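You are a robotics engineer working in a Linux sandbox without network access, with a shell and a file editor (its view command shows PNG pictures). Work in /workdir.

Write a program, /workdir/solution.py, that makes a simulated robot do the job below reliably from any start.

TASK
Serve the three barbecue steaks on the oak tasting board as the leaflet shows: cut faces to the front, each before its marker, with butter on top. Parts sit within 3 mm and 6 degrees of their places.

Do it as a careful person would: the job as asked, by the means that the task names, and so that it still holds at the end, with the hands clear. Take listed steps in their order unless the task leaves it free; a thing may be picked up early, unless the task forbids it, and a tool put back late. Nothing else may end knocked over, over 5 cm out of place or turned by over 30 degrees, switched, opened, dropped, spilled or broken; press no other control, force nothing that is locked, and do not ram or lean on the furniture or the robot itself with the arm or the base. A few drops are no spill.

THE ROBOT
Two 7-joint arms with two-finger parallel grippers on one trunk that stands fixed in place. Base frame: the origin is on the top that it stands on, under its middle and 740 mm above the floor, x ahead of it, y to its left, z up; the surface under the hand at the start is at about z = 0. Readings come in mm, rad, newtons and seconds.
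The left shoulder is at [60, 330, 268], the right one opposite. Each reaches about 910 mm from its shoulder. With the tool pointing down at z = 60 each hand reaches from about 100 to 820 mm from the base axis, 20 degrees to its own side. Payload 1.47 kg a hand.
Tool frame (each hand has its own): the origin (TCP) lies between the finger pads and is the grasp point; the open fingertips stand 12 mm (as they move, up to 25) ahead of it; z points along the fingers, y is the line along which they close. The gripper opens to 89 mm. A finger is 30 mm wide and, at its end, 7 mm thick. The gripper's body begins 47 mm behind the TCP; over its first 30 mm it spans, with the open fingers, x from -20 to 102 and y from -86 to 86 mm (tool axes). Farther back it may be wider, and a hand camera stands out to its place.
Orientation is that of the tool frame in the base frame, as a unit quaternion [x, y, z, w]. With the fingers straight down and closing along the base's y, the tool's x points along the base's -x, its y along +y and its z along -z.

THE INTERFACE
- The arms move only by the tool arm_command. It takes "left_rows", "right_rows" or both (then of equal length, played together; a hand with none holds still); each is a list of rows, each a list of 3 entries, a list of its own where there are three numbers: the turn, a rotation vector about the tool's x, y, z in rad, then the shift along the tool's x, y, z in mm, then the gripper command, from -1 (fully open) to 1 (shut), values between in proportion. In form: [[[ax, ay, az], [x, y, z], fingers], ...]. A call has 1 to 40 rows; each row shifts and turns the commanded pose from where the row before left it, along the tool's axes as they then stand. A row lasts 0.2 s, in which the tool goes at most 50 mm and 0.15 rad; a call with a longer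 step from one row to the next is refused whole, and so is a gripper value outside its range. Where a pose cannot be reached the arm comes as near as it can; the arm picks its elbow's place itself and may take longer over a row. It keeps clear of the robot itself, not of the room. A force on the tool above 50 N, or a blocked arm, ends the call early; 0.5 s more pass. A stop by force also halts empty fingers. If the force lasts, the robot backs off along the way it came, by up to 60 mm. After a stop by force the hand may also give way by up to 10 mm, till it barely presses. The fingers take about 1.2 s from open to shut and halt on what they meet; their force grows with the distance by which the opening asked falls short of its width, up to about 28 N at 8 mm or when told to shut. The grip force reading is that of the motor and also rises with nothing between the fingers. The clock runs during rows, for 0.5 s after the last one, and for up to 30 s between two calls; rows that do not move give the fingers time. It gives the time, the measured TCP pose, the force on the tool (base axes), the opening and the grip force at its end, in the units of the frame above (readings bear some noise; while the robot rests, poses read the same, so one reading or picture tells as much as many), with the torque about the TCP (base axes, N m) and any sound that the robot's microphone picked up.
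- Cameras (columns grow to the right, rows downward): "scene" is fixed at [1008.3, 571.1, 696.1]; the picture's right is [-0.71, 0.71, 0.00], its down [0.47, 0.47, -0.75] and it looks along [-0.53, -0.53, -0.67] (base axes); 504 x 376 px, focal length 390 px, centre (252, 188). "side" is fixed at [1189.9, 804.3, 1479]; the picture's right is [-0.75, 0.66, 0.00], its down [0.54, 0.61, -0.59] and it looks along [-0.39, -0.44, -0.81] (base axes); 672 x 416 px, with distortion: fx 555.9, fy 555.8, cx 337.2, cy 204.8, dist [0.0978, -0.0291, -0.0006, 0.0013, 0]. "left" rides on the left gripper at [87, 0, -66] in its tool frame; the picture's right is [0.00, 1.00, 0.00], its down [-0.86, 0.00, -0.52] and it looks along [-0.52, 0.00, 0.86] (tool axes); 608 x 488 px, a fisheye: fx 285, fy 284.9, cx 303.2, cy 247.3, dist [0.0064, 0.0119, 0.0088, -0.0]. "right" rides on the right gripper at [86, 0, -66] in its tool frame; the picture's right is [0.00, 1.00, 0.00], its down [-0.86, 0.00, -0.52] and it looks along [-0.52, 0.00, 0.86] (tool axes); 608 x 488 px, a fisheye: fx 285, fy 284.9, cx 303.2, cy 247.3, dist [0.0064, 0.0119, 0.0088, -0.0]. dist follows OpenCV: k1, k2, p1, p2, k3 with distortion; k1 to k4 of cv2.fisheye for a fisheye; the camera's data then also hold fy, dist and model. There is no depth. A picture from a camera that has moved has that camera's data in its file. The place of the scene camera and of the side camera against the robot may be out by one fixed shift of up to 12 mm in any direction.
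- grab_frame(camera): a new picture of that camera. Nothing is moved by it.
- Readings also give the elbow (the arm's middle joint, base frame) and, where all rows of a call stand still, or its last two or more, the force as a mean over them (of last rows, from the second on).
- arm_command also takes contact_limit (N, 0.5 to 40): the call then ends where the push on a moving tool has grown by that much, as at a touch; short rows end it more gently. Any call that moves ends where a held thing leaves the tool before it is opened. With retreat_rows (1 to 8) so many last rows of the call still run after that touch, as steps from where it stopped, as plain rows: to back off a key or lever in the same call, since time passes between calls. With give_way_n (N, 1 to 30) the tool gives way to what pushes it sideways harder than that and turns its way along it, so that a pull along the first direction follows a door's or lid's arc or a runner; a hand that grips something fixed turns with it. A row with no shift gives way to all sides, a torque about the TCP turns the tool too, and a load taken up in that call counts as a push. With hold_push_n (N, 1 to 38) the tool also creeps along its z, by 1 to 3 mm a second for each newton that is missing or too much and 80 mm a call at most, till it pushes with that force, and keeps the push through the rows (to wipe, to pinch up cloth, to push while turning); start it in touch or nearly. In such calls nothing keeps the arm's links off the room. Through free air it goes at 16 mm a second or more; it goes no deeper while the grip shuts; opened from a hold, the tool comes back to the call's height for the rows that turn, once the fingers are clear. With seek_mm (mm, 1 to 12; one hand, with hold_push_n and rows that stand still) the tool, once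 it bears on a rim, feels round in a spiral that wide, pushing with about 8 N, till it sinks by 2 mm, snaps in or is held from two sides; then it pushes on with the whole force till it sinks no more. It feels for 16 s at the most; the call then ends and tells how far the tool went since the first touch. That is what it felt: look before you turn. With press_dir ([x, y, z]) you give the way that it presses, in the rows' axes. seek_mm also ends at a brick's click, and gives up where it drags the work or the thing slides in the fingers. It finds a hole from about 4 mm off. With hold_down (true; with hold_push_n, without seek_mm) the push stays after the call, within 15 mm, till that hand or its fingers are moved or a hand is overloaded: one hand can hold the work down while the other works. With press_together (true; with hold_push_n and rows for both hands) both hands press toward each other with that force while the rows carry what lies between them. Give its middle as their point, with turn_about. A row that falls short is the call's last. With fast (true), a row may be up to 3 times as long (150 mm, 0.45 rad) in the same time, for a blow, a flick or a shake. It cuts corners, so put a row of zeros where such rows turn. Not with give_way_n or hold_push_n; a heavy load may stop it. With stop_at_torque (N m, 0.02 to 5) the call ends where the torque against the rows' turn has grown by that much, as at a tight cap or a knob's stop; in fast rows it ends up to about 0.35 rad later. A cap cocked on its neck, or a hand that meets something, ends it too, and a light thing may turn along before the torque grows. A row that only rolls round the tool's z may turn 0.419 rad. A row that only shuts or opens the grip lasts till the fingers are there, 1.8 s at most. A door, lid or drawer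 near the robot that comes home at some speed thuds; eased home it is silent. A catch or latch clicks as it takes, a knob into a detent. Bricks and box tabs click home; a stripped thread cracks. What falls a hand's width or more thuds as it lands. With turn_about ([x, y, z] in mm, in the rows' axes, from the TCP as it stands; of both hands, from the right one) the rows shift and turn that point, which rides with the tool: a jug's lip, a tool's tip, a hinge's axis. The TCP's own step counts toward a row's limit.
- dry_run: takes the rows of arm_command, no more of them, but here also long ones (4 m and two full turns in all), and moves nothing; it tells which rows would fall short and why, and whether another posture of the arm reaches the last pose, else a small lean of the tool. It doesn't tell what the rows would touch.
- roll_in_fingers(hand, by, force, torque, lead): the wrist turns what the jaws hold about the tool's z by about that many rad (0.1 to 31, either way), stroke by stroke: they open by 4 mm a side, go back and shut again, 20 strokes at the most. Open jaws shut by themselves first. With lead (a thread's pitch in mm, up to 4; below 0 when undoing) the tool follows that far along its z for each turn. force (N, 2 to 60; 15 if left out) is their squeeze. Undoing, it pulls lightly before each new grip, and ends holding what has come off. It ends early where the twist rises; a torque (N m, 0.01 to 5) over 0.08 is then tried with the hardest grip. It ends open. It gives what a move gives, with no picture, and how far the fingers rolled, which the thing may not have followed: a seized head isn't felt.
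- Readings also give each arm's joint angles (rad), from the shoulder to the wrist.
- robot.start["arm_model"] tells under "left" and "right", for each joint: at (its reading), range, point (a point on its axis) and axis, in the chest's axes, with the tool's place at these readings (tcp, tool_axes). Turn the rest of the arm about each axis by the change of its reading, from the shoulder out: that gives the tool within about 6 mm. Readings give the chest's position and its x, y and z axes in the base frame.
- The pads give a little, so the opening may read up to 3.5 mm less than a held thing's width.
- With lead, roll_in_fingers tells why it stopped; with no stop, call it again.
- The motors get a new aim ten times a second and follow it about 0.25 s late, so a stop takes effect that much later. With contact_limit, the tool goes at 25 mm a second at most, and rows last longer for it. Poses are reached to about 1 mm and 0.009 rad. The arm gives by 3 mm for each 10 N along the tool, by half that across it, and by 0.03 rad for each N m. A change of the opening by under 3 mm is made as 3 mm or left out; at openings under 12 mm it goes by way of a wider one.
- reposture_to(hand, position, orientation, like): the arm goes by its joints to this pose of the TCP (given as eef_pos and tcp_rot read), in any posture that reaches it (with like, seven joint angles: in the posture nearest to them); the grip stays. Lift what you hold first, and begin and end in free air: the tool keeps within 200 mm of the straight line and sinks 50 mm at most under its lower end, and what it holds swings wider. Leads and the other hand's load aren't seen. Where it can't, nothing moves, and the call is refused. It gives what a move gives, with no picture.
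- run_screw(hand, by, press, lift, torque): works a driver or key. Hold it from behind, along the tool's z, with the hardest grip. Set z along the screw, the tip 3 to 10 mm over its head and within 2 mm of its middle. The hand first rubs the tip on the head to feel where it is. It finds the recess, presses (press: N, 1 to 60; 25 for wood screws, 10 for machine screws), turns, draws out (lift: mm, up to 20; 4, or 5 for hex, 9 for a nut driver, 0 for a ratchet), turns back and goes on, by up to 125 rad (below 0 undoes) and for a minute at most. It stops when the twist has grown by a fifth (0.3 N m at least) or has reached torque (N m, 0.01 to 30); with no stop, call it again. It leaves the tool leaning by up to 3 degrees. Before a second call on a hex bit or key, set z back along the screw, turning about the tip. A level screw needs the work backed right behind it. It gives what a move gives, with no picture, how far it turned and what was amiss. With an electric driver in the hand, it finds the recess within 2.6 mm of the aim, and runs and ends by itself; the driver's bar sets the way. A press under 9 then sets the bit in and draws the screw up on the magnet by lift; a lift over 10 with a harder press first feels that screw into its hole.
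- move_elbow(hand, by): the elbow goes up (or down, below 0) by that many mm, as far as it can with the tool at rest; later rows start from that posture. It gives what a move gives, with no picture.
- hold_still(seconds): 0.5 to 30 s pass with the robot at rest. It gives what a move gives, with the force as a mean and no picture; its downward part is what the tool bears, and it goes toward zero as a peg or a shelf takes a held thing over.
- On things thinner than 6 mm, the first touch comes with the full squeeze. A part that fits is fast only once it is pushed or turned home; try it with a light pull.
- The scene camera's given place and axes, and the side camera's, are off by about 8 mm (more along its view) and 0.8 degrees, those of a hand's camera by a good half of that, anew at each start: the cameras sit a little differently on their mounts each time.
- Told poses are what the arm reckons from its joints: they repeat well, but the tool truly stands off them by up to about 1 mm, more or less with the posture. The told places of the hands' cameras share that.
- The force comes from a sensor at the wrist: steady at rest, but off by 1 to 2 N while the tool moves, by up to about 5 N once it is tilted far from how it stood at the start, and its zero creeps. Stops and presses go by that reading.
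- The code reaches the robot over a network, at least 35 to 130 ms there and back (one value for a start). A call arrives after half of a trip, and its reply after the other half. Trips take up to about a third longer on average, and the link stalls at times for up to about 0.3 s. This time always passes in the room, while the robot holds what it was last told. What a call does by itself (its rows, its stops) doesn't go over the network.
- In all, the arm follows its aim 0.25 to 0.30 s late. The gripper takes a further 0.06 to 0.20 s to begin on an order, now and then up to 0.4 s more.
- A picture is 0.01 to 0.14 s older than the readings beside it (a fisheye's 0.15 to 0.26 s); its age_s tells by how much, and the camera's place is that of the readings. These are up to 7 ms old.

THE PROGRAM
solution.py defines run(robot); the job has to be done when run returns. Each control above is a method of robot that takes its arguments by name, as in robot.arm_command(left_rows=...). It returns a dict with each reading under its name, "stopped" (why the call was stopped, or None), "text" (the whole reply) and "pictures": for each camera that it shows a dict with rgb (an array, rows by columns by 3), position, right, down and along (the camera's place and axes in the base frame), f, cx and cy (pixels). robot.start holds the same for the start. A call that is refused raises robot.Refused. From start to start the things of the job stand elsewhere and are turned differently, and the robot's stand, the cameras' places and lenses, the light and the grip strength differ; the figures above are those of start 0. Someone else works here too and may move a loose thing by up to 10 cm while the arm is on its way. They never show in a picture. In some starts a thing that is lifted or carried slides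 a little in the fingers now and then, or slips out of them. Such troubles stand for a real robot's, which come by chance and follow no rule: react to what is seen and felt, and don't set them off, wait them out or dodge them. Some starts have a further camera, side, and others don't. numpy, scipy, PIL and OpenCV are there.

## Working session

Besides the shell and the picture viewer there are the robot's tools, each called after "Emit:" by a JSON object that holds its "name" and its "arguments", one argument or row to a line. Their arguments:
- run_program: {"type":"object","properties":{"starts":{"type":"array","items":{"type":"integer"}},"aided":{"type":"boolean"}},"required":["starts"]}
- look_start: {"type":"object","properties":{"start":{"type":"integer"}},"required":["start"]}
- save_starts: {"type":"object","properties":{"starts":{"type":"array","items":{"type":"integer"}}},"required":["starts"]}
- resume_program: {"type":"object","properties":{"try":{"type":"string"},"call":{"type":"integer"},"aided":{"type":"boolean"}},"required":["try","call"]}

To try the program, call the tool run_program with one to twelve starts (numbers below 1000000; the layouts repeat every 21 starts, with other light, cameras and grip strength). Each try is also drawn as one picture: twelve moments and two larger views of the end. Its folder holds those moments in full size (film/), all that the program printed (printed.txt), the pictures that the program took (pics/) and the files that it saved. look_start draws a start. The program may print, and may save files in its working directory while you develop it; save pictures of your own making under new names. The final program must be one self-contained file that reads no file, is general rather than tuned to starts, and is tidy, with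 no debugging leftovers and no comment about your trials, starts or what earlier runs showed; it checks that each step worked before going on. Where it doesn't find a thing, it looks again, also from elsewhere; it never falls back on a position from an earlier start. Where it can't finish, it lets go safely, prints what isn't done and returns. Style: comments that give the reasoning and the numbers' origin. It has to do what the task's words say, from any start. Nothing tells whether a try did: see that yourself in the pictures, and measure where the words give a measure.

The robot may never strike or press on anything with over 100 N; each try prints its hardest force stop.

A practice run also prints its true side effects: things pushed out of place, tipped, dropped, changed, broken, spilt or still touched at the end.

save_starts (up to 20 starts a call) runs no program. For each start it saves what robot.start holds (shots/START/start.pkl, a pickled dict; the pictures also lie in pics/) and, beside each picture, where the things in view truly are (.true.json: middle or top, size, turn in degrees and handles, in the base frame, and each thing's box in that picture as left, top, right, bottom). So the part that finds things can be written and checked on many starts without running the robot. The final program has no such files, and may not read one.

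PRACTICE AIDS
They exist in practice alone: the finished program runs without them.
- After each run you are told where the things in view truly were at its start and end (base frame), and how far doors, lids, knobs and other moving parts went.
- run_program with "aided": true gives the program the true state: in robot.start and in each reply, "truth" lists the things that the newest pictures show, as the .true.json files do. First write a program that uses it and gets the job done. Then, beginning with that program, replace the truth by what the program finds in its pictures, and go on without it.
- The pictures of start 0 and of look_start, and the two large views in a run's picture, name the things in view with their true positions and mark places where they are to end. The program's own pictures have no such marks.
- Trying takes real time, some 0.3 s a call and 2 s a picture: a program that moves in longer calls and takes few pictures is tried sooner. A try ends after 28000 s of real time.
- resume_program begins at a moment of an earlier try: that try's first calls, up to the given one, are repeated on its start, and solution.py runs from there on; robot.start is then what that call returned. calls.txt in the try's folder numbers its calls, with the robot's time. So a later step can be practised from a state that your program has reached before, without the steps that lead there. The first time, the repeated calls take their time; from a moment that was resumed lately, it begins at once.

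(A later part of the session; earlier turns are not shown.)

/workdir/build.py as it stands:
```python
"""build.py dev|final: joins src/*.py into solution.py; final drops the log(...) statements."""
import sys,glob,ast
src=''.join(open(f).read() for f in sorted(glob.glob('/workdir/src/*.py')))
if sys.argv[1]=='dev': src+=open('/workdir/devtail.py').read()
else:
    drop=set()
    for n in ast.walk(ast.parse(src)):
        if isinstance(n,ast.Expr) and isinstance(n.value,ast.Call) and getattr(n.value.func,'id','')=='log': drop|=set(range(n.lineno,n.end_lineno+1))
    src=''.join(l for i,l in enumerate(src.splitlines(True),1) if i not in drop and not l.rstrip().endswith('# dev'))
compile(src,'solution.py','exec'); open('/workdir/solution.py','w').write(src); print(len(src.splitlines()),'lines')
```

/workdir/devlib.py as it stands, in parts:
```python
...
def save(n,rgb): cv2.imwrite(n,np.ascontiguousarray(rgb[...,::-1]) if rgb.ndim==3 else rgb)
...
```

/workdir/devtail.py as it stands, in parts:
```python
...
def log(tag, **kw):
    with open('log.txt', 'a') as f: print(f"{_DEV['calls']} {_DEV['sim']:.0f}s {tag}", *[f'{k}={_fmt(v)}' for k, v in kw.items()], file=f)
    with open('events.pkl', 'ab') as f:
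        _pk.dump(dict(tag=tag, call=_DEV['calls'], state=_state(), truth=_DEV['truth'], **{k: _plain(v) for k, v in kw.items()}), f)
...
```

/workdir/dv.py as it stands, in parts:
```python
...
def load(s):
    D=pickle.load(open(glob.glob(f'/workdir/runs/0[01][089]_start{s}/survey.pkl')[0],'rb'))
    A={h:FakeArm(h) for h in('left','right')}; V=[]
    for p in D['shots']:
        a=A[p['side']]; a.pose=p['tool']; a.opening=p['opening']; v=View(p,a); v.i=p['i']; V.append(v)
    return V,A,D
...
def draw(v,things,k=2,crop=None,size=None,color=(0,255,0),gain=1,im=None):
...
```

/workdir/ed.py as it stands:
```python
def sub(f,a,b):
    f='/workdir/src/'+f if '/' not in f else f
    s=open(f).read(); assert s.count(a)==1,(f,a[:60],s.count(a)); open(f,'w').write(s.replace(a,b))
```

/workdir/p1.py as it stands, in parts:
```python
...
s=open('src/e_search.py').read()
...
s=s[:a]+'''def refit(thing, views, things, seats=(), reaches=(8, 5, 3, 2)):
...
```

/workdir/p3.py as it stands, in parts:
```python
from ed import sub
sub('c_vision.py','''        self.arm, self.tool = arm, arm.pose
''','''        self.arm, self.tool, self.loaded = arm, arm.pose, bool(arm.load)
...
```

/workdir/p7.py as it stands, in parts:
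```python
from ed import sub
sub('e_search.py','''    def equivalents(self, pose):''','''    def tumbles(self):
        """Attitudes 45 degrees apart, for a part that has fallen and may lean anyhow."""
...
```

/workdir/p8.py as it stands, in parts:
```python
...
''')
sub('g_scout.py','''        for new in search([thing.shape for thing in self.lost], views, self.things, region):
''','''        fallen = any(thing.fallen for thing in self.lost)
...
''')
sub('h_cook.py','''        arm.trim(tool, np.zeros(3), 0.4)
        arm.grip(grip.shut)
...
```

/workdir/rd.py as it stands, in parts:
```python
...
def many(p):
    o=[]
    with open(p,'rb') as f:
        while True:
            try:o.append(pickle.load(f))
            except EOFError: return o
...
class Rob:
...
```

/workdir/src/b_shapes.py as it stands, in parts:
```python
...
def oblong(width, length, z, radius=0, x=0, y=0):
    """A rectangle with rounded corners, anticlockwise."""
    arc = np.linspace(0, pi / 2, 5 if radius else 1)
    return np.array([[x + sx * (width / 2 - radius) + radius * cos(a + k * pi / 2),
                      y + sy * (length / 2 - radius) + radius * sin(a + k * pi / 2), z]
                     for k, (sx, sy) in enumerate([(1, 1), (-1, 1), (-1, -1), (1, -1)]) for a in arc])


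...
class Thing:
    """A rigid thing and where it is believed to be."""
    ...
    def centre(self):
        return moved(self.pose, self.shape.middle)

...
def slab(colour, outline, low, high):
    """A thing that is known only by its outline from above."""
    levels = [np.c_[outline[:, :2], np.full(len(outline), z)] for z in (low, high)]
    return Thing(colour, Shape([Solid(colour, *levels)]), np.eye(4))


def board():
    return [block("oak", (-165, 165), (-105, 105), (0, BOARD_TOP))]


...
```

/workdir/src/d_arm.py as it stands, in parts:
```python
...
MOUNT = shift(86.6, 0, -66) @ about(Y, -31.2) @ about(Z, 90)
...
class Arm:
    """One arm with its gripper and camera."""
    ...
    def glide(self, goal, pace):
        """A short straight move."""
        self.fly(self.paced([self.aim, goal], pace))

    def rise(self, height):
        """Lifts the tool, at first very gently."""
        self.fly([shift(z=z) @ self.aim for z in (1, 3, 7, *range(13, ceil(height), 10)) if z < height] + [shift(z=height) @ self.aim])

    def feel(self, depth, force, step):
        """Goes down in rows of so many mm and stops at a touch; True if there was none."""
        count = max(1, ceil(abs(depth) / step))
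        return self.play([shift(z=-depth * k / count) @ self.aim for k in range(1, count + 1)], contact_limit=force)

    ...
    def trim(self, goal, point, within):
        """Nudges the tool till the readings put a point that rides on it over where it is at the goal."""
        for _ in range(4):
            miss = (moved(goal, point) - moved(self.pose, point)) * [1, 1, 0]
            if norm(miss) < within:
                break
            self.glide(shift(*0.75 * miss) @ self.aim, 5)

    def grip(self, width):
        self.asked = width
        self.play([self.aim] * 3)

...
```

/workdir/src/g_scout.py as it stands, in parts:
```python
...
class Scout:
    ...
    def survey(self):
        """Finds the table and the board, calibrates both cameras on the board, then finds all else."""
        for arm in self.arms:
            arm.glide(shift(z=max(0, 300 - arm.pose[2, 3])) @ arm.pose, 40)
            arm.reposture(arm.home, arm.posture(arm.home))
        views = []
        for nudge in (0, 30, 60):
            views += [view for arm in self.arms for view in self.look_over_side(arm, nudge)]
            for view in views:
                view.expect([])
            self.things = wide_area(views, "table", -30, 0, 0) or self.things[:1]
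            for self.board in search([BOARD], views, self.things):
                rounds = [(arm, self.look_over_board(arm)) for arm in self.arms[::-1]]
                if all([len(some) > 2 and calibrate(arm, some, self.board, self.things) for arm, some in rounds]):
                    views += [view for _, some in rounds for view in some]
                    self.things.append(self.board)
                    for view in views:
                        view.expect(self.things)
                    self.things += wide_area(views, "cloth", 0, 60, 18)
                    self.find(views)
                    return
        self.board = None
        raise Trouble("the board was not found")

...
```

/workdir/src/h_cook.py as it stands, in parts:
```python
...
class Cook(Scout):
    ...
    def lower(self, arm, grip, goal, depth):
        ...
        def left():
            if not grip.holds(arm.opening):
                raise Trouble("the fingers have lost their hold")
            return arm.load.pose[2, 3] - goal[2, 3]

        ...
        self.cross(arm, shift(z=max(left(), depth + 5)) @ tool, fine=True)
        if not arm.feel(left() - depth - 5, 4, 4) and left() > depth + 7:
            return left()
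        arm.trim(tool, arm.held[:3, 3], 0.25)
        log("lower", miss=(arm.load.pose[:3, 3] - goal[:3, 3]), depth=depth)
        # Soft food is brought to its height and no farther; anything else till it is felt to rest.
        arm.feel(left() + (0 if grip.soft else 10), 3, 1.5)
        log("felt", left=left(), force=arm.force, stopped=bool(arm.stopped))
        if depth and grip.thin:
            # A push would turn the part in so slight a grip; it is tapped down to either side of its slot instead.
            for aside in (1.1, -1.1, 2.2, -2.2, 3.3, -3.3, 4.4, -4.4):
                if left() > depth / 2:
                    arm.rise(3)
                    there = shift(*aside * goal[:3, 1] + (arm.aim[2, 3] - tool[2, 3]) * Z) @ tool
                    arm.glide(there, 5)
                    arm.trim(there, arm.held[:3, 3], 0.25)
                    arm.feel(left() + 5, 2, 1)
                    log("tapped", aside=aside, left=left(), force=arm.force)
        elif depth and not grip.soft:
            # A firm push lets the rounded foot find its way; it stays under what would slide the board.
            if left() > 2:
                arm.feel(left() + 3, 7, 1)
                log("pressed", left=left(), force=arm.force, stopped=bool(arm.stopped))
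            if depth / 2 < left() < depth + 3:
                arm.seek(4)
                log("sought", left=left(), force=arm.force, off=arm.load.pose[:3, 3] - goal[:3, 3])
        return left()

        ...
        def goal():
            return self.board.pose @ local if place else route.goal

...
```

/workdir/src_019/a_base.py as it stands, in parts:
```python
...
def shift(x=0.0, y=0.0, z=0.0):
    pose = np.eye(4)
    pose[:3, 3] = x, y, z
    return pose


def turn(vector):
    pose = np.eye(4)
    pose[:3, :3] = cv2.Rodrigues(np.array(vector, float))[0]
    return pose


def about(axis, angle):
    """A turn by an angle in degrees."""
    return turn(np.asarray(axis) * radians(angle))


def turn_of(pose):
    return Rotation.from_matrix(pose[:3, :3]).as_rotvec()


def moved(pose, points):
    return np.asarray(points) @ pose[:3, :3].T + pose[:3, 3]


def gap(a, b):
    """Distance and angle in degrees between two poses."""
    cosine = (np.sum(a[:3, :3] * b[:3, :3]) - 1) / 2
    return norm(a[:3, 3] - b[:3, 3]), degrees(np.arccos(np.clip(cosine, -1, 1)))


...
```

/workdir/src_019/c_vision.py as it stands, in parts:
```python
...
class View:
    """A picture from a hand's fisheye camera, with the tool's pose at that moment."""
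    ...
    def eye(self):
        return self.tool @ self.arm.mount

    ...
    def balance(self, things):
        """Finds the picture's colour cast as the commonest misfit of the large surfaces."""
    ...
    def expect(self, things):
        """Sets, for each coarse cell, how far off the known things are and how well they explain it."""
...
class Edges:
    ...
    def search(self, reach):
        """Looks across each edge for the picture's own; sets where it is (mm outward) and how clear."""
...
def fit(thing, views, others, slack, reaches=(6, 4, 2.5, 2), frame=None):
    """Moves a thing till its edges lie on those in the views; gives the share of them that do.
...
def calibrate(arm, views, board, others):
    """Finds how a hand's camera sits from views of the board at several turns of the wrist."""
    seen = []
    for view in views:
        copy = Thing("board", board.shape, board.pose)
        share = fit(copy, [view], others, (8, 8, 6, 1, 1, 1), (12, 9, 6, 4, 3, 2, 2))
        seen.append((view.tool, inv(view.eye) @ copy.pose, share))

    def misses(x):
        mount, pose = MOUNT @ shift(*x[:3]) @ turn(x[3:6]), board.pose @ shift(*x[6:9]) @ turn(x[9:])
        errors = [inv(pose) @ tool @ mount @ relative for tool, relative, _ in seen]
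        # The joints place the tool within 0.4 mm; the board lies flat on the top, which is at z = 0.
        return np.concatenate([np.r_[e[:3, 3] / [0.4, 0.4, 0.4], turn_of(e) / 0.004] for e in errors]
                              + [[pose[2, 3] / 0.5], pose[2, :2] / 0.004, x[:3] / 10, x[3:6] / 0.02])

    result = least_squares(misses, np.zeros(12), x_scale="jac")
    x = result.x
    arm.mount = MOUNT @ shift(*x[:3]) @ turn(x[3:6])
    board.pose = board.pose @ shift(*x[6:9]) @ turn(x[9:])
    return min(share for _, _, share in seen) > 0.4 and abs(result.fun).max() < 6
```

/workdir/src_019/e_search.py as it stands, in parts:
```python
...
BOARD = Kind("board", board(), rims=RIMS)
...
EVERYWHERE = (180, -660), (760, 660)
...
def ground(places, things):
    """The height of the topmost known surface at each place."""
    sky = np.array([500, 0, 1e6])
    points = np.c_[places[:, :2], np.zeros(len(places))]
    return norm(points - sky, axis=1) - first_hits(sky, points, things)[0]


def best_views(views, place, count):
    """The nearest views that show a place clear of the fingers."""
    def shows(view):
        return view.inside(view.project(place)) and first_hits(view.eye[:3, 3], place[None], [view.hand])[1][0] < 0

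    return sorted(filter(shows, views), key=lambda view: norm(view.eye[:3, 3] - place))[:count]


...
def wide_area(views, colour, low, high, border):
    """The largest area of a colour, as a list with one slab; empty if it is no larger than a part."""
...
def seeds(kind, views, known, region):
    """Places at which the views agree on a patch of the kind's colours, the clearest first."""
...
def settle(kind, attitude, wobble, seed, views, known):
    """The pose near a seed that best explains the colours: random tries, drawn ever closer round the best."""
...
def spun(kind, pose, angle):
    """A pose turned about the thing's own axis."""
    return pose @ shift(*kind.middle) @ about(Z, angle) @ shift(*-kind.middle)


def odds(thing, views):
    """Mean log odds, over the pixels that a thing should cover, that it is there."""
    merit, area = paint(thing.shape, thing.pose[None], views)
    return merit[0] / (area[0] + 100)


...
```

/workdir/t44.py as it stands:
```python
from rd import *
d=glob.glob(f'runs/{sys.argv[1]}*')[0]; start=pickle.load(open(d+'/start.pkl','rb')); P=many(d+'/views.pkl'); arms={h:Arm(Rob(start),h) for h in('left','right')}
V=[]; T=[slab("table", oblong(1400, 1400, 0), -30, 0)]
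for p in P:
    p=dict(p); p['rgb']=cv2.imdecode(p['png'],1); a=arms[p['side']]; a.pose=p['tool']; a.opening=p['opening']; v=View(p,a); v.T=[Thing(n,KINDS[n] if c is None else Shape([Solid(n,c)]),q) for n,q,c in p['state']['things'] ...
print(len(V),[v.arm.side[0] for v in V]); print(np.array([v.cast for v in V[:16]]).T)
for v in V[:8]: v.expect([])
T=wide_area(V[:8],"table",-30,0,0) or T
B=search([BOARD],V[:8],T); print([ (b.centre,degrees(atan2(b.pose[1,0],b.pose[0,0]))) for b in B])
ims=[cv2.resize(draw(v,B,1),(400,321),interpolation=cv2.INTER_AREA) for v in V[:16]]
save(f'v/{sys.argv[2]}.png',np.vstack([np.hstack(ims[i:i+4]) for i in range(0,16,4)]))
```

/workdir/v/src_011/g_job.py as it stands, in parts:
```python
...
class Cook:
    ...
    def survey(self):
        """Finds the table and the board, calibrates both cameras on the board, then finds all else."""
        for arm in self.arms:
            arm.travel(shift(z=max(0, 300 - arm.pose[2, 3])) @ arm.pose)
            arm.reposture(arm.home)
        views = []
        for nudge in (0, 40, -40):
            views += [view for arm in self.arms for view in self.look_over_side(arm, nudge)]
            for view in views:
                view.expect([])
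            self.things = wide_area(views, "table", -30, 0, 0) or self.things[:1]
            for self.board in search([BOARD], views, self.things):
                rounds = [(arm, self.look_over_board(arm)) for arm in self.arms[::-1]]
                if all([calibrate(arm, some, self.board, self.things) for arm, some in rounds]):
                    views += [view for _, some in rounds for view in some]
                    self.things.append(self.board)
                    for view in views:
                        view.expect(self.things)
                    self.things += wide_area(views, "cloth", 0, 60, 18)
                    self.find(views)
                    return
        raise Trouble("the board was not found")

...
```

View /workdir/v/b10a.png

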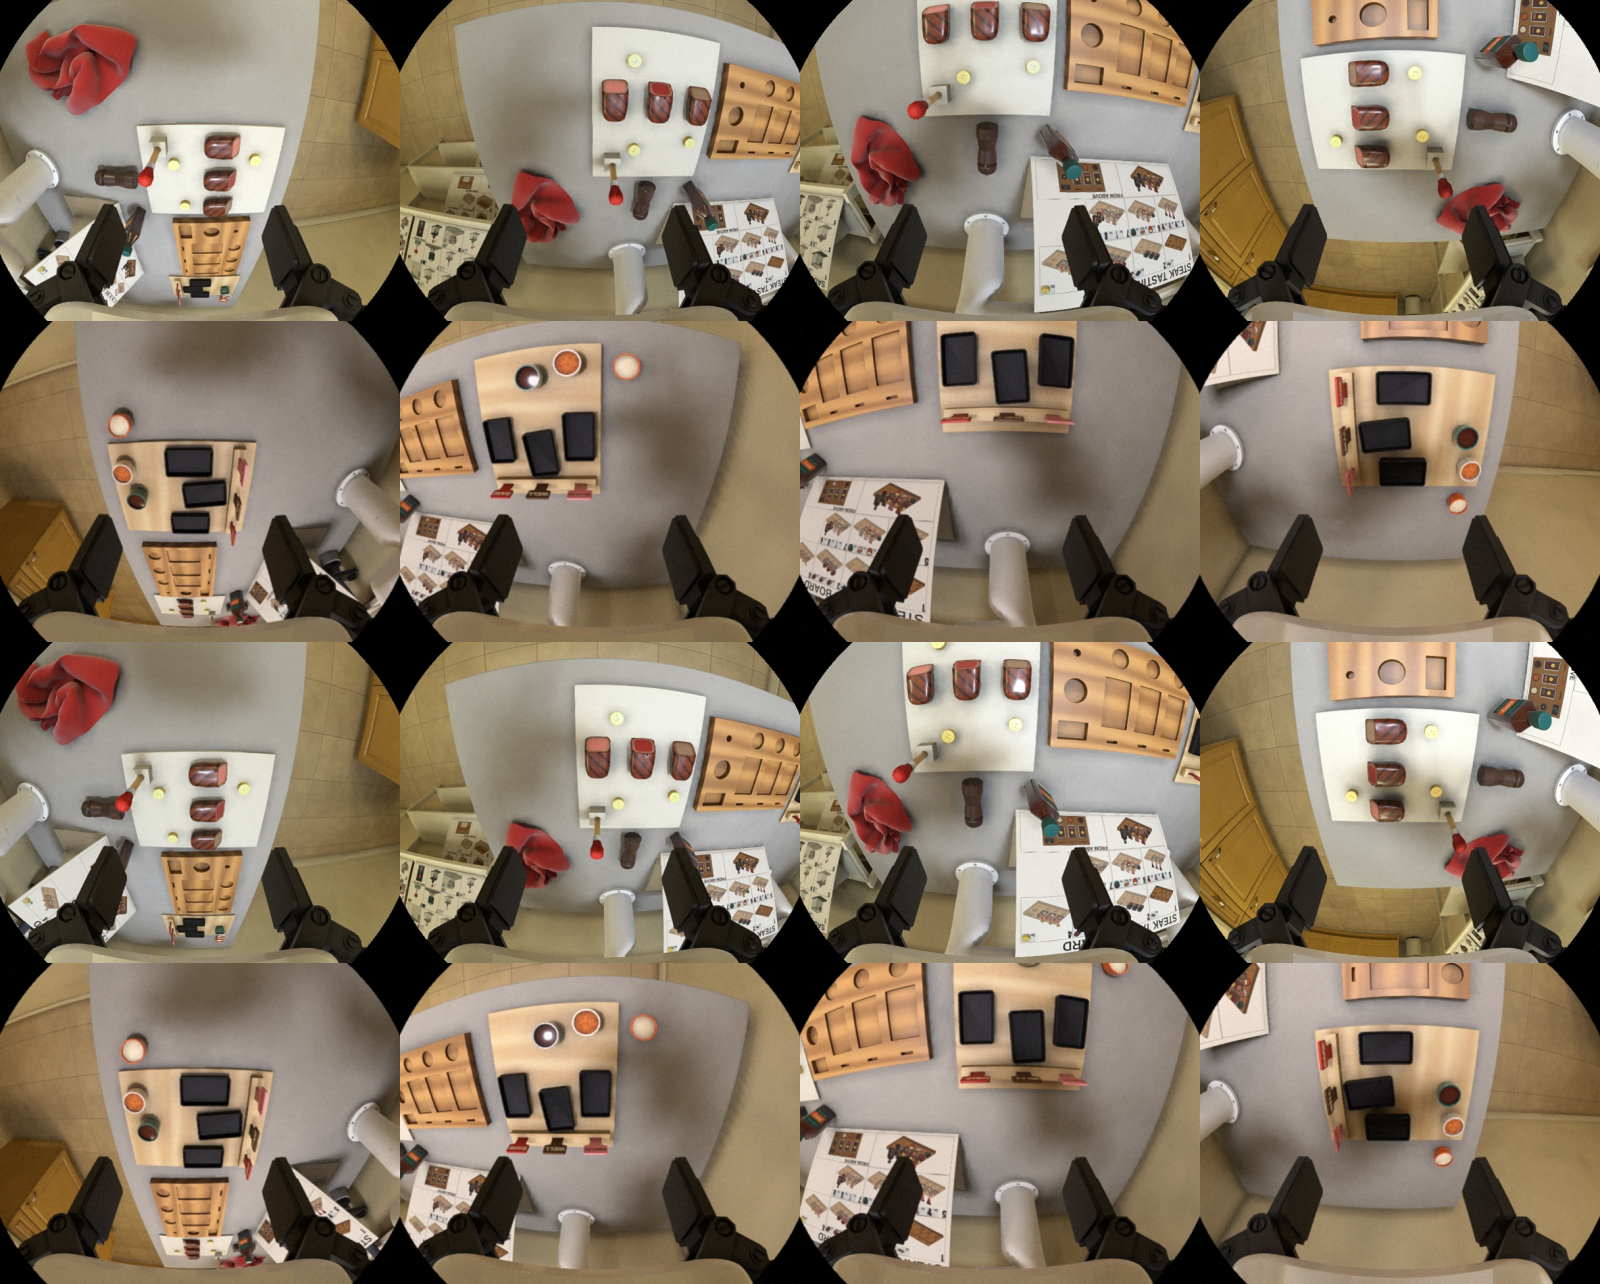

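```bash
cd /workdir && cat >> t44.py <<'EOF'
import types
for n,idx in((8,None),(16,range(16,24))):
    W=V[:n]
    for a in arms.values(): a.mount=MOUNT
    for v in W: v.expect([])
    T=wide_area(W,"table",-30,0,0)
    for v in W: v.expect(T)
    print('seeds',[s.round() for s in seeds(BOARD,W,T,EVERYWHERE)[:4]])
    for seed in seeds(BOARD,W,T,EVERYWHERE)[:2]:
        near=best_views(W,seed,5)
        for _ in range(2):
            pose,merit=settle(BOARD,np.eye(4),.04,seed,near,T); r=Thing('board',BOARD,pose); sl=(30, 30, 0.3, 0.1, 0.1, 8); fit(r,near,T,sl,(32,22,14,9,6))
            for ang in(0,180):
                t=Thing('board',BOARD,spun(BOARD,r.pose,ang)); sh=fit(t,near,T,sl,(5,3,2)); print('  ',len(near),t.centre.round(),round(degrees(atan2(t.pose[1,0],t.pose[0,0]))),round(sh,2),round(odds(t,near),2))
    B=search([BOARD],W,T); print([ (b.centre,degrees(atan2(b.pose[1,0],b.pose[0,0]))) for b in B])
    if idx:
        b=B[0]
        for i in idx:
            c=Thing('board',BOARD,b.pose); print(i,round(fit(c,[V[i]],T,(8, 8, 6, 1, 1, 1), (12, 9, 6, 4, 3, 2, 2)),2),c.centre.round(1))
        ims=[cv2.resize(draw(V[i],B,1),(400,321),interpolation=cv2.INTER_AREA) for i in idx]
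        save(f'v/{sys.argv[2]}.png',np.vstack([np.hstack(ims[i:i+4]) for i in range(0,8,4)]))
EOF
python t44.py 020_start10 b10b | tail -32
```

```text
[[ 0.19  0.1   0.11  0.13 -0.02  0.01 -0.04 -0.04  0.12  0.14  0.15  0.18  0.03  0.05  0.   -0.05]
 [ 0.01  0.01  0.01  0.02  0.07  0.07  0.07  0.07  0.01  0.01  0.01  0.02  0.07  0.07  0.07  0.08]
 [-0.03 -0.02 -0.02 -0.06 -0.05 -0.05 -0.05 -0.05 -0.02 -0.02 -0.02 -0.05 -0.04 -0.05 -0.05 -0.05]]
[]
seeds [array([528., -24.,   6.]), array([ 588., -360.,    6.]), array([ 420., -384.,    6.])]
   5 [554.  19.  16.] -89 0.26 2.59
   5 [548.  21.  15.] 93 0.32 2.61
   5 [548.  21.  16.] 93 0.33 2.64
   5 [549.  19.  16.] -87 0.18 2.65
   3 [573. -43.  11.] 118 0.08 0.5
   3 [575. -44.  11.] -63 0.07 0.05
   3 [ 615. -152.   12.] 95 0.07 -0.07
   3 [ 615. -153.   12.] -85 0.07 -0.41
[]
seeds [array([540., -12.,  18.]), array([ 588., -348.,    6.]), array([ 420., -384.,    6.]), array([252., -48.,  18.])]
   5 [554.  18.  17.] -89 0.29 2.62
   5 [554.  20.  17.] 91 0.57 2.7
   5 [549.  21.  17.] 93 0.38 2.65
   5 [550.  19.  16.] -87 0.16 2.62
   5 [544.  17.  12.] 118 0.07 1.87
   5 [546.  17.  11.] -62 0.07 1.64
   5 [ 544. -128.    8.] -94 0.1 0.01
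   5 [ 541. -128.    8.] 86 0.11 0.12
[(array([549.08,  21.16,  16.52]), 93.06663050873463)]
16 0.44 [533.8  11.9  14.3]
17 0.88 [538.5  23.3  16.4]
18 0.87 [553.6  19.9  12.2]
19 0.4 [549.3  28.6  14.4]
20 0.87 [543.8  10.1  15.2]
21 0.88 [547.   16.2  15.5]
22 0.9 [543.8  19.7  14.3]
23 0.88 [538.4  15.2  15.5]
```

View /workdir/v/b10b.png

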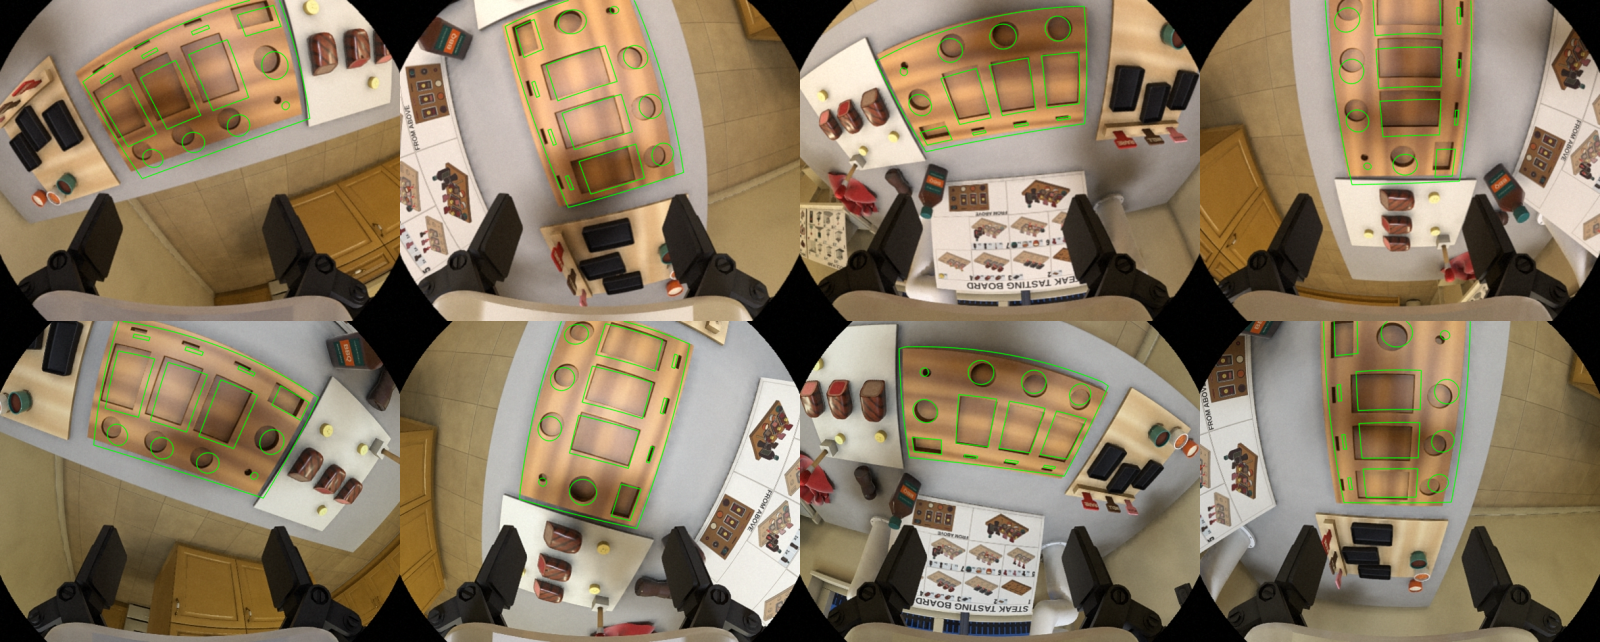

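```bash
cd /workdir && cat > t45.py <<'EOF'
from rd import *
for d in sorted(glob.glob('runs/01[678]*')+glob.glob('runs/020*')):
    P=many(d+'/views.pkl'); s=''
    for h in('left','right'):
        p=[q for q in P if q['side']==h][0]; C=np.eye(4); C[:3,0],C[:3,1],C[:3,2],C[:3,3]=p['right'],p['down'],p['along'],p['position']
        told=inv(MOUNT)@inv(p['tool'])@C; cal=inv(MOUNT)@P[-1]['state']['mounts'][h]
        s+=f" {h[0]} told {told[:3,3].round(1)} {np.degrees(turn_of(told)).round(1)} cal {cal[:3,3].round(1)} {np.degrees(turn_of(cal)).round(1)}"
    print(d[9:],s)
EOF
python t45.py
```

```text
start15  l told [ 0.3  1.2 -0.1] [ 0.  -0.1 -0. ] cal [-5.7  3.1  3.8] [ 0.3  0.1 -0.8] r told [-0.9 -0.5 -0.2] [ 0.   0.  -0.1] cal [ 4.2 -0.1  6.6] [-0.4 -0.3  0.5]
start4  l told [ 0.6  0.2 -0.5] [ 0.1 -0.  -0.1] cal [ 2.8 -4.9 -1.3] [ 0.3  0.3 -0.1] r told [-0.5 -0.1  0.5] [0.  0.1 0.1] cal [ 1.5  6.  -0.2] [-0.4 -0.2  0.1]
start7  l told [ 0.8  0.4 -0.1] [ 0. -0. -0.] cal [ 3.3 -2.9 -2.4] [ 0.1 -0.4 -0. ] r told [-0.3  0.5  0.4] [ 0.2 -0.1 -0.1] cal [-3.2 -0.6 -8.7] [-0.2  0.3  0.5]
start8  l told [ 1.4  0.7 -0.3] [0.2 0.  0. ] cal [-2.9  2.7 -1.7] [ 0.   0.2 -0.1] r told [-1.1  0.4  0.7] [ 0. -0. -0.] cal [-1.2  1.3 -9.6] [ 0.2 -0.5 -0.1]
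start12  l told [-0.7  0.9 -0.5] [ 0.1 -0.1 -0. ] cal [ 0.6  1.6 -7.3] [ 0.3  0.3 -0. ] r told [ 0.2 -0.7 -0.3] [ 0.1 -0.   0.1] cal [  3.7  -2.4 -10.1] [-0.1  0.  -0.2]
start17  l told [-0.4 -0.4 -0.8] [ 0.2  0.1 -0. ] cal [ 4.7  4.3 -8. ] [-0.5  0.1 -0.3] r told [0.5 0.9 0.8] [ 0.   0.1 -0.1] cal [  1.8  -3.  -10.3] [-0.   0.   0.1]
start2  l told [-0.3 -0.4 -0.7] [0.1 0.  0. ] cal [4.7 0.4 4.5] [-0.2  0.5  0.1] r told [0.4 1.  0.5] [ 0.  -0.1 -0. ] cal [-0.7  0.4 -3.9] [-0.2 -0.1  0.1]
start20  l told [-1.2  0.6 -0.4] [ 0.1  0.2 -0.1] cal [-0.4  1.2 -5.3] [0.1 0.1 0.2] r told [ 0.6 -0.4 -0.1] [ 0.1 -0.  -0. ] cal [1.7 0.3 1.6] [ 0.2 -0.1 -0. ]
start5  l told [ 0.7 -0.  -0.7] [ 0.  -0.1  0.1] cal [-2.7  2.9 -1.2] [ 0.1 -0.3 -0. ] r told [0.  0.7 0.8] [ 0.1 -0.  -0. ] cal [-5.3 -1.   4.8] [-0.2 -0.2  0.4]
start6  l told [ 0.4 -0.3 -0.9] [ 0.2  0.1 -0.1] cal [-2.7 -0.1 -4.8] [-0.1 -0.4 -0.2] r told [0.1 1.  0.8] [ 0.   0.1 -0.1] cal [-3.1  5.3  6.8] [-0.  -0.6  0.2]
start0  l told [-0.8 -0.9 -0.4] [0.1 0.  0. ] cal [-0.7  6.3  4.8] [ 0.  0. -0.] r told [ 0.8  0.1 -0.1] [ 0.  -0.1 -0. ] cal [ 3.1 -1.5  1.8] [ 0.4  0.2 -0.2]
start3  l told [-0.1 -0.5 -0.9] [ 0.1 -0.   0.1] cal [-2.6 -0.7 -3.2] [-0.2  0.3 -0.4] r told [0.3 0.7 1.2] [-0.  -0.   0.1] cal [ 4.6  1.  -6.3] [-0.2 -0.2  0.4]
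start10  l told [ 0.5  1.  -0.1] [ 0. -0.  0.] cal [ 3.4 -2.3  3.8] [-0.2  0.2 -0. ] r told [-1.  -0.1  0.1] [0.1 0.  0. ] cal [-1.3  0.2  0.3] [-0.1 -0.5  1.5]
start9  l told [ 0.7  1.2 -0.2] [ 0.1 -0.1 -0. ] cal [  1.2   4.5 -11.1] [ 0.   0.4 -0.3] r told [-0.9 -0.1  0.1] [0.1 0.1 0.1] cal [ 2.2 -0.3 -2.8] [ 0.3 -0.1  0.2]
```

```bash
cd /workdir && cat > p9.py <<'EOF'
from ed import sub
sub('c_vision.py','''    seen = []
    for view in views:
        copy = Thing("board", board.shape, board.pose)
        share = fit(copy, [view], others, (8, 8, 6, 1, 1, 1), (12, 9, 6, 4, 3, 2, 2))
        seen.append((view.tool, inv(view.eye) @ copy.pose, share))
''','''    seen = []
    for view in views:
        # Till now the camera's own error shifts the board by 10 mm and more, and it may be taken the wrong way round.
        for angle, x, y in itertools.product((0, 180), (0, -15, 15), (0, -15, 15)):
            guess = Thing(board.name, board.shape, shift(x, y) @ board.pose @ about(Z, angle))
            if fit(guess, [view], others, (8, 8, 6, 1, 1, 1), (12, 9, 6, 4, 3, 2, 2)) > 0.65:
                seen.append((view.tool, inv(view.eye) @ guess.pose))
                board.pose = board.pose @ about(Z, angle)
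                break
    if len(seen) < 3:
        return False
''')
sub('c_vision.py','for tool, relative, _ in seen]','for tool, relative in seen]')
sub('c_vision.py','''    return min(share for _, _, share in seen) > 0.4 and abs(result.fun).max() < 6
''','''    return abs(result.fun).max() < 6
''')
sub('e_search.py','''                if share > (0.35 if large else 0.25) and mark > 0.55 and ground(thing.centre[None], known) > -1 \\
                        and (large or moved(thing.pose, kind.corners)[:, 2].min() > -6):
                    yield mark, thing, near
''','''                rests = ground(thing.centre[None], known) > -1 and (large or moved(thing.pose, kind.corners)[:, 2].min() > -6)
                # The board is first looked for with cameras whose errors are not yet known, so its edges fit badly.
                if rests and mark > 0.55 and share > (0.1 if kind is BOARD else 0.35 if large else 0.25):
                    yield mark, thing, near
''')
sub('g_scout.py','if all([len(some) > 2 and calibrate(arm, some, self.board, self.things) for arm, some in rounds]):','if all([calibrate(arm, some, self.board, self.things) for arm, some in rounds]):')
sub('h_cook.py','''        if depth and grip.thin:
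            # A push would turn the part in so slight a grip; it is tapped down to either side of its slot instead.
            for aside in (1.1, -1.1, 2.2, -2.2, 3.3, -3.3, 4.4, -4.4):
                if left() > depth / 2:
                    arm.rise(3)
                    there = shift(*aside * goal[:3, 1] + (arm.aim[2, 3] - tool[2, 3]) * Z) @ tool
                    arm.glide(there, 5)
                    arm.trim(there, arm.held[:3, 3], 0.25)
                    arm.feel(left() + 5, 2, 1)
                    log("tapped", aside=aside, left=left(), force=arm.force)
        elif depth and not grip.soft:
''','''        # Feeling round would turn a marker that is held by its edges; it is tapped down beside its slot instead.
        for aside in (1.1, -1.1, 2.2, -2.2, 3.3, -3.3, 4.4, -4.4):
            if depth and grip.thin and left() > depth - 2:
                arm.rise(3)
                there = shift(*aside * goal[:3, 1] + (arm.aim[2, 3] - tool[2, 3]) * Z) @ tool
                arm.glide(there, 5)
                arm.trim(there, arm.held[:3, 3], 0.25)
                arm.feel(left() + 5, 2, 1)
                log("tapped", aside=aside, left=left(), force=arm.force)
        if depth and not grip.soft:
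''')
sub('h_cook.py','''            if depth / 2 < left() < depth + 3:
''','''            if depth / 2 < left() < depth + 3 and not grip.thin:
''')
EOF
python p9.py && cat > t46.py <<'EOF'
"""survey's board search + calibration with extra camera errors"""
from rd import *
rng=np.random.default_rng(int(sys.argv[1])); M0=MOUNT.copy(); sig=float(sys.argv[2]); _fit=fit
for d in sorted(sum([glob.glob(f'runs/{a}*') for a in sys.argv[3:]],[])):
    start=pickle.load(open(d+'/start.pkl','rb')); P=many(d+'/views.pkl'); arms={h:Arm(Rob(start),h) for h in('left','right')}; V=[]; t0=time.time()
    idx=list(range(8))+(list(range(16,24)) if 'start10' in d else list(range(8,16)))
    for i in idx:
        p=dict(P[i]); p['rgb']=cv2.imdecode(p['png'],1); a=arms[p['side']]; a.pose=p['tool']; a.opening=p['opening']; v=View(p,a); v.balance([slab("table", oblong(1400, 1400, 0), -30, 0)]); V.append(v)
    for a in arms.values(): a.mount=M0@shift(*rng.normal(0,sig,3))@turn(rng.normal(0,sig*.0012,3))
    for v in V: v.expect([])
    T=wide_area(V[:8],"table",-30,0,0); B=search([BOARD],V[:8],T)
    if not B: print(d[5:],'NO BOARD'); continue
    b=B[0]; p0=b.pose; S=[]
    def fit(*a,**k):
        s=_fit(*a,**k); S.append(s); return s
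    ok=[calibrate(arms[h],[v for v in V[8:] if v.arm.side==h],b,T) for h in('right','left')]; fit=_fit; S=np.array(S)
    print(d[5:],ok,'first off',np.round(gap(p0,b.pose)),'fits',len(S),'good',(S>.65).sum(),S[S>.65].min().round(2),'bad max',S[S<=.65].max().round(2) if (S<=.65).any() else '',[round(gap(arms[h].mount,P[-1]['state']['mounts'][h])[0],1) for h in arms],f'{time.time()-t0:.0f}s',flush=True)
EOF
(python t46.py 0 0 016 017 018 020 > o1.txt &  python t46.py 1 5 016 017 018 020 > o2.txt; wait); cat o1.txt; echo; cat o2.txt
```

```text
Traceback (most recent call last):
  File "/workdir/t46.py", line 17, in <module>
    print(d[5:],ok,'first off',np.round(gap(p0,b.pose)),'fits',len(S),'good',(S>.65).sum(),S[S>.65].min().round(2),'bad max',S[S<=.65].max().round(2) if (S<=.65).any() else '',[round(gap(arms[h].mount,P[-1]['state']['mounts'][h])[0],1) for h in arms],f'{time.time()-t0:.0f}s',flush=True)
                                                                                           ~~~~~~~~~~~~^^
ValueError: zero-size array to reduction operation minimum which has no identity
Traceback (most recent call last):
  File "/workdir/t46.py", line 17, in <module>
    print(d[5:],ok,'first off',np.round(gap(p0,b.pose)),'fits',len(S),'good',(S>.65).sum(),S[S>.65].min().round(2),'bad max',S[S<=.65].max().round(2) if (S<=.65).any() else '',[round(gap(arms[h].mount,P[-1]['state']['mounts'][h])[0],1) for h in arms],f'{time.time()-t0:.0f}s',flush=True)
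                                                                                           ~~~~~~~~~~~~^^
ValueError: zero-size array to reduction operation minimum which has no identity
```

```bash
cd /workdir && cat o1.txt; echo; cat o2.txt; sed -i "s/S\[S>.65\].min().round(2)/np.sort(S)[::-1][:8].round(2)[[0,3,7]]/" t46.py;  (python t46.py 0 0 016 017 018 020 > o1.txt &  python t46.py 1 5 016 017 018 020 > o2.txt; wait); cat o1.txt; echo; cat o2.txt
```

```text
Traceback (most recent call last):
  File "/workdir/t46.py", line 17, in <module>
    print(d[5:],ok,'first off',np.round(gap(p0,b.pose)),'fits',len(S),'good',(S>.65).sum(),np.sort(S)[::-1][:8].round(2)[[0,3,7]],'bad max',S[S<=.65].max().round(2) if (S<=.65).any() else '',[round(gap(arms[h].mount,P[-1]['state']['mounts'][h])[0],1) for h in arms],f'{time.time()-t0:.0f}s',flush=True)
                                                                                           ~~~~~~~~~~~~~~~~~~~~~~~~~~~~~^^^^^^^^^
IndexError: index 0 is out of bounds for axis 0 with size 0
Traceback (most recent call last):
  File "/workdir/t46.py", line 17, in <module>
    print(d[5:],ok,'first off',np.round(gap(p0,b.pose)),'fits',len(S),'good',(S>.65).sum(),np.sort(S)[::-1][:8].round(2)[[0,3,7]],'bad max',S[S<=.65].max().round(2) if (S<=.65).any() else '',[round(gap(arms[h].mount,P[-1]['state']['mounts'][h])[0],1) for h in arms],f'{time.time()-t0:.0f}s',flush=True)
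                                                                                           ~~~~~~~~~~~~~~~~~~~~~~~~~~~~~^^^^^^^^^
IndexError: index 0 is out of bounds for axis 0 with size 0
```

```bash
cd /workdir && sed -i "s/^    ok=\[calibrate/    calibrate.__globals__['fit']=fit; ok=[calibrate/; s/; fit=_fit; S=np/; calibrate.__globals__['fit']=_fit; S=np/" t46.py;  (python t46.py 0 0 016 017 018 020 > o1.txt &  python t46.py 1 5 016 017 018 020 > o2.txt; wait); cat o1.txt; echo; cat o2.txt
```

```text
016_start15 [np.True_, np.True_] first off [12.  1.] fits 8 good 8 [0.88 0.86 0.84] bad max  [np.float64(0.0), np.float64(0.0)] 3s
016_start4 [np.True_, np.True_] first off [7. 0.] fits 8 good 8 [0.91 0.86 0.78] bad max  [np.float64(2.0), np.float64(1.7)] 4s
016_start7 [np.True_, np.True_] first off [5. 0.] fits 8 good 8 [0.89 0.88 0.83] bad max  [np.float64(0.0), np.float64(0.0)] 4s
016_start8 [np.True_, np.True_] first off [14.  1.] fits 8 good 8 [0.88 0.86 0.84] bad max  [np.float64(0.0), np.float64(0.0)] 5s
017_start12 [np.True_, np.True_] first off [9. 0.] fits 8 good 8 [0.9  0.88 0.85] bad max  [np.float64(0.0), np.float64(0.0)] 5s
017_start17 [np.True_, np.True_] first off [9. 0.] fits 8 good 8 [0.88 0.85 0.83] bad max  [np.float64(0.0), np.float64(0.0)] 4s
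017_start2 [np.True_, np.True_] first off [6. 0.] fits 8 good 8 [0.89 0.88 0.87] bad max  [np.float64(0.0), np.float64(0.0)] 4s
017_start20 [np.True_, np.True_] first off [5. 0.] fits 8 good 8 [0.91 0.85 0.8 ] bad max  [np.float64(0.0), np.float64(0.0)] 4s
017_start5 [np.True_, np.True_] first off [5. 0.] fits 8 good 8 [0.88 0.87 0.85] bad max  [np.float64(0.0), np.float64(0.0)] 4s
017_start6 [np.True_, np.True_] first off [5. 1.] fits 8 good 8 [0.89 0.86 0.83] bad max  [np.float64(0.0), np.float64(0.0)] 4s
018_start0 [np.True_, np.True_] first off [7. 2.] fits 8 good 8 [0.89 0.88 0.86] bad max  [np.float64(0.1), np.float64(0.0)] 3s
018_start3 [np.True_, np.True_] first off [2. 0.] fits 8 good 8 [0.89 0.87 0.86] bad max  [np.float64(0.0), np.float64(0.0)] 4s
020_start10 [np.True_, np.True_] first off [9. 2.] fits 9 good 8 [0.9  0.88 0.87] bad max 0.41 [np.float64(0.0), np.float64(9.6)] 4s
020_start9 [np.True_, np.True_] first off [11.  1.] fits 8 good 8 [0.89 0.88 0.85] bad max  [np.float64(0.0), np.float64(0.0)] 4s

016_start15 [np.True_, np.True_] first off [15.  1.] fits 12 good 8 [0.88 0.86 0.84] bad max 0.36 [np.float64(0.1), np.float64(0.0)] 4s
016_start4 [np.True_, np.True_] first off [10.  1.] fits 8 good 8 [0.91 0.86 0.78] bad max  [np.float64(2.2), np.float64(1.6)] 4s
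016_start7 [np.True_, np.True_] first off [17.  1.] fits 15 good 8 [0.89 0.88 0.83] bad max 0.35 [np.float64(0.0), np.float64(0.1)] 4s
016_start8 [np.True_, np.True_] first off [15.  2.] fits 8 good 8 [0.88 0.86 0.84] bad max  [np.float64(0.1), np.float64(0.0)] 5s
017_start12 [np.True_, np.True_] first off [7. 0.] fits 8 good 8 [0.9  0.88 0.85] bad max  [np.float64(0.1), np.float64(0.1)] 4s
017_start17 [np.True_, np.True_] first off [7. 1.] fits 8 good 8 [0.88 0.85 0.83] bad max  [np.float64(0.0), np.float64(0.1)] 5s
017_start2 [np.True_, np.True_] first off [10.  1.] fits 8 good 8 [0.89 0.88 0.87] bad max  [np.float64(0.1), np.float64(0.1)] 4s
017_start20 [np.True_, np.True_] first off [5. 0.] fits 8 good 8 [0.91 0.85 0.8 ] bad max  [np.float64(0.0), np.float64(0.0)] 4s
017_start5 [np.True_, np.True_] first off [6. 0.] fits 8 good 8 [0.88 0.87 0.85] bad max  [np.float64(0.0), np.float64(0.1)] 5s
017_start6 [np.True_, np.True_] first off [14.  1.] fits 13 good 8 [0.89 0.86 0.83] bad max 0.35 [np.float64(0.0), np.float64(0.0)] 3s
018_start0 NO BOARD
018_start3 [np.True_, np.True_] first off [10.  0.] fits 11 good 8 [0.89 0.88 0.86] bad max 0.32 [np.float64(0.1), np.float64(0.1)] 4s
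020_start10 [np.True_, np.True_] first off [9. 2.] fits 12 good 8 [0.9  0.88 0.87] bad max 0.44 [np.float64(0.0), np.float64(9.6)] 4s
020_start9 [np.True_, np.True_] first off [8. 1.] fits 8 good 8 [0.89 0.88 0.85] bad max  [np.float64(0.1), np.float64(0.2)] 5s
```

```bash
cd /workdir && sed -i "s/    if not B: print(d\[5:\],'NO BOARD'); continue/    if not B:\n        print(d[5:],'NO BOARD',[s.round() for s in seeds(BOARD,V[:8],T,EVERYWHERE)[:4]])\n        for seed in seeds(BOARD,V[:8],T,EVERYWHERE)[:1]*4:\n            near=best_views(V[:8],seed,5); pose,merit=settle(BOARD,np.eye(4),.04,seed,near,T); r=Thing('board',BOARD,pose); print(len(near),r.centre.round(),round(odds(r,near),2),end=' '); sl=(30, 30, 0.3, 0.1, 0.1, 8); print(round(fit(r,near,T,sl,(32,22,14,9,6)),2),r.centre.round(),round(odds(r,near),2))\n        continue/" t46.py;  (python t46.py 1 5 016 017 018 020 > o1.txt &  python t46.py 2 7 016 017 018 020 > o2.txt; wait); grep -A4 "NO B\|False" o1.txt o2.txt | cut -c1-200
```

```text
o1.txt:018_start0 NO BOARD [array([480., 108.,   6.])]
o1.txt-5 [528. -14.  11.] 2.03 
--
o2.txt:017_start12 [False, False] first off [0. 0.] fits 83 good 4 [0.9  0.87 0.34] bad max 0.41 [np.float64(20.9), np.float64(28.5)] 8s
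o2.txt-017_start17 [np.True_, np.True_] first off [10.  0.] fits 38 good 7 [0.86 0.84 0.56] bad max 0.56 [np.float64(0.0), np.float64(0.3)] 6s
o2.txt-017_start2 [np.True_, np.True_] first off [11.  0.] fits 8 good 8 [0.89 0.88 0.87] bad max  [np.float64(0.1), np.float64(0.1)] 4s
o2.txt-017_start20 [np.True_, np.True_] first off [9. 1.] fits 8 good 8 [0.91 0.85 0.8 ] bad max  [np.float64(0.0), np.float64(0.1)] 4s
o2.txt-017_start5 [np.True_, np.True_] first off [6. 1.] fits 8 good 8 [0.88 0.87 0.85] bad max  [np.float64(0.1), np.float64(0.2)] 5sTraceback (most recent call last):
  File "/workdir/t46.py", line 15, in <module>
    near=best_views(V[:8],seed,5); pose,merit=settle(BOARD,np.eye(4),.04,seed,near,T); r=Thing('board',BOARD,pose); print(len(near),r.centre.round(),round(odds(r,near),2),end=' '); sl=(30, 30, 0.3, 0.1, 0.1, 8); print(round(fit(r,near,T,sl,(32,22,14,9,6)),2),r.centre.round(),round(odds(r,near),2))
                                                                                                                                                                                                                                ~~~^^^^^^^^^^^^^^^^^^^^^^^^^^^^
  File "/workdir/t46.py", line 19, in fit
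    s=_fit(*a,**k); S.append(s); return s
                    ^^^^^^^^
AttributeError: 'numpy.ndarray' object has no attribute 'append'
```

```bash
cd /workdir && python build.py dev && echo '{"only":["dish","steak","butter"],"drop":["dish","rare steak","well steak","medium steak","butter","butter","butter"],"at":[0.5,1.0]}' > drop.json
```

```text
1995 lines
```

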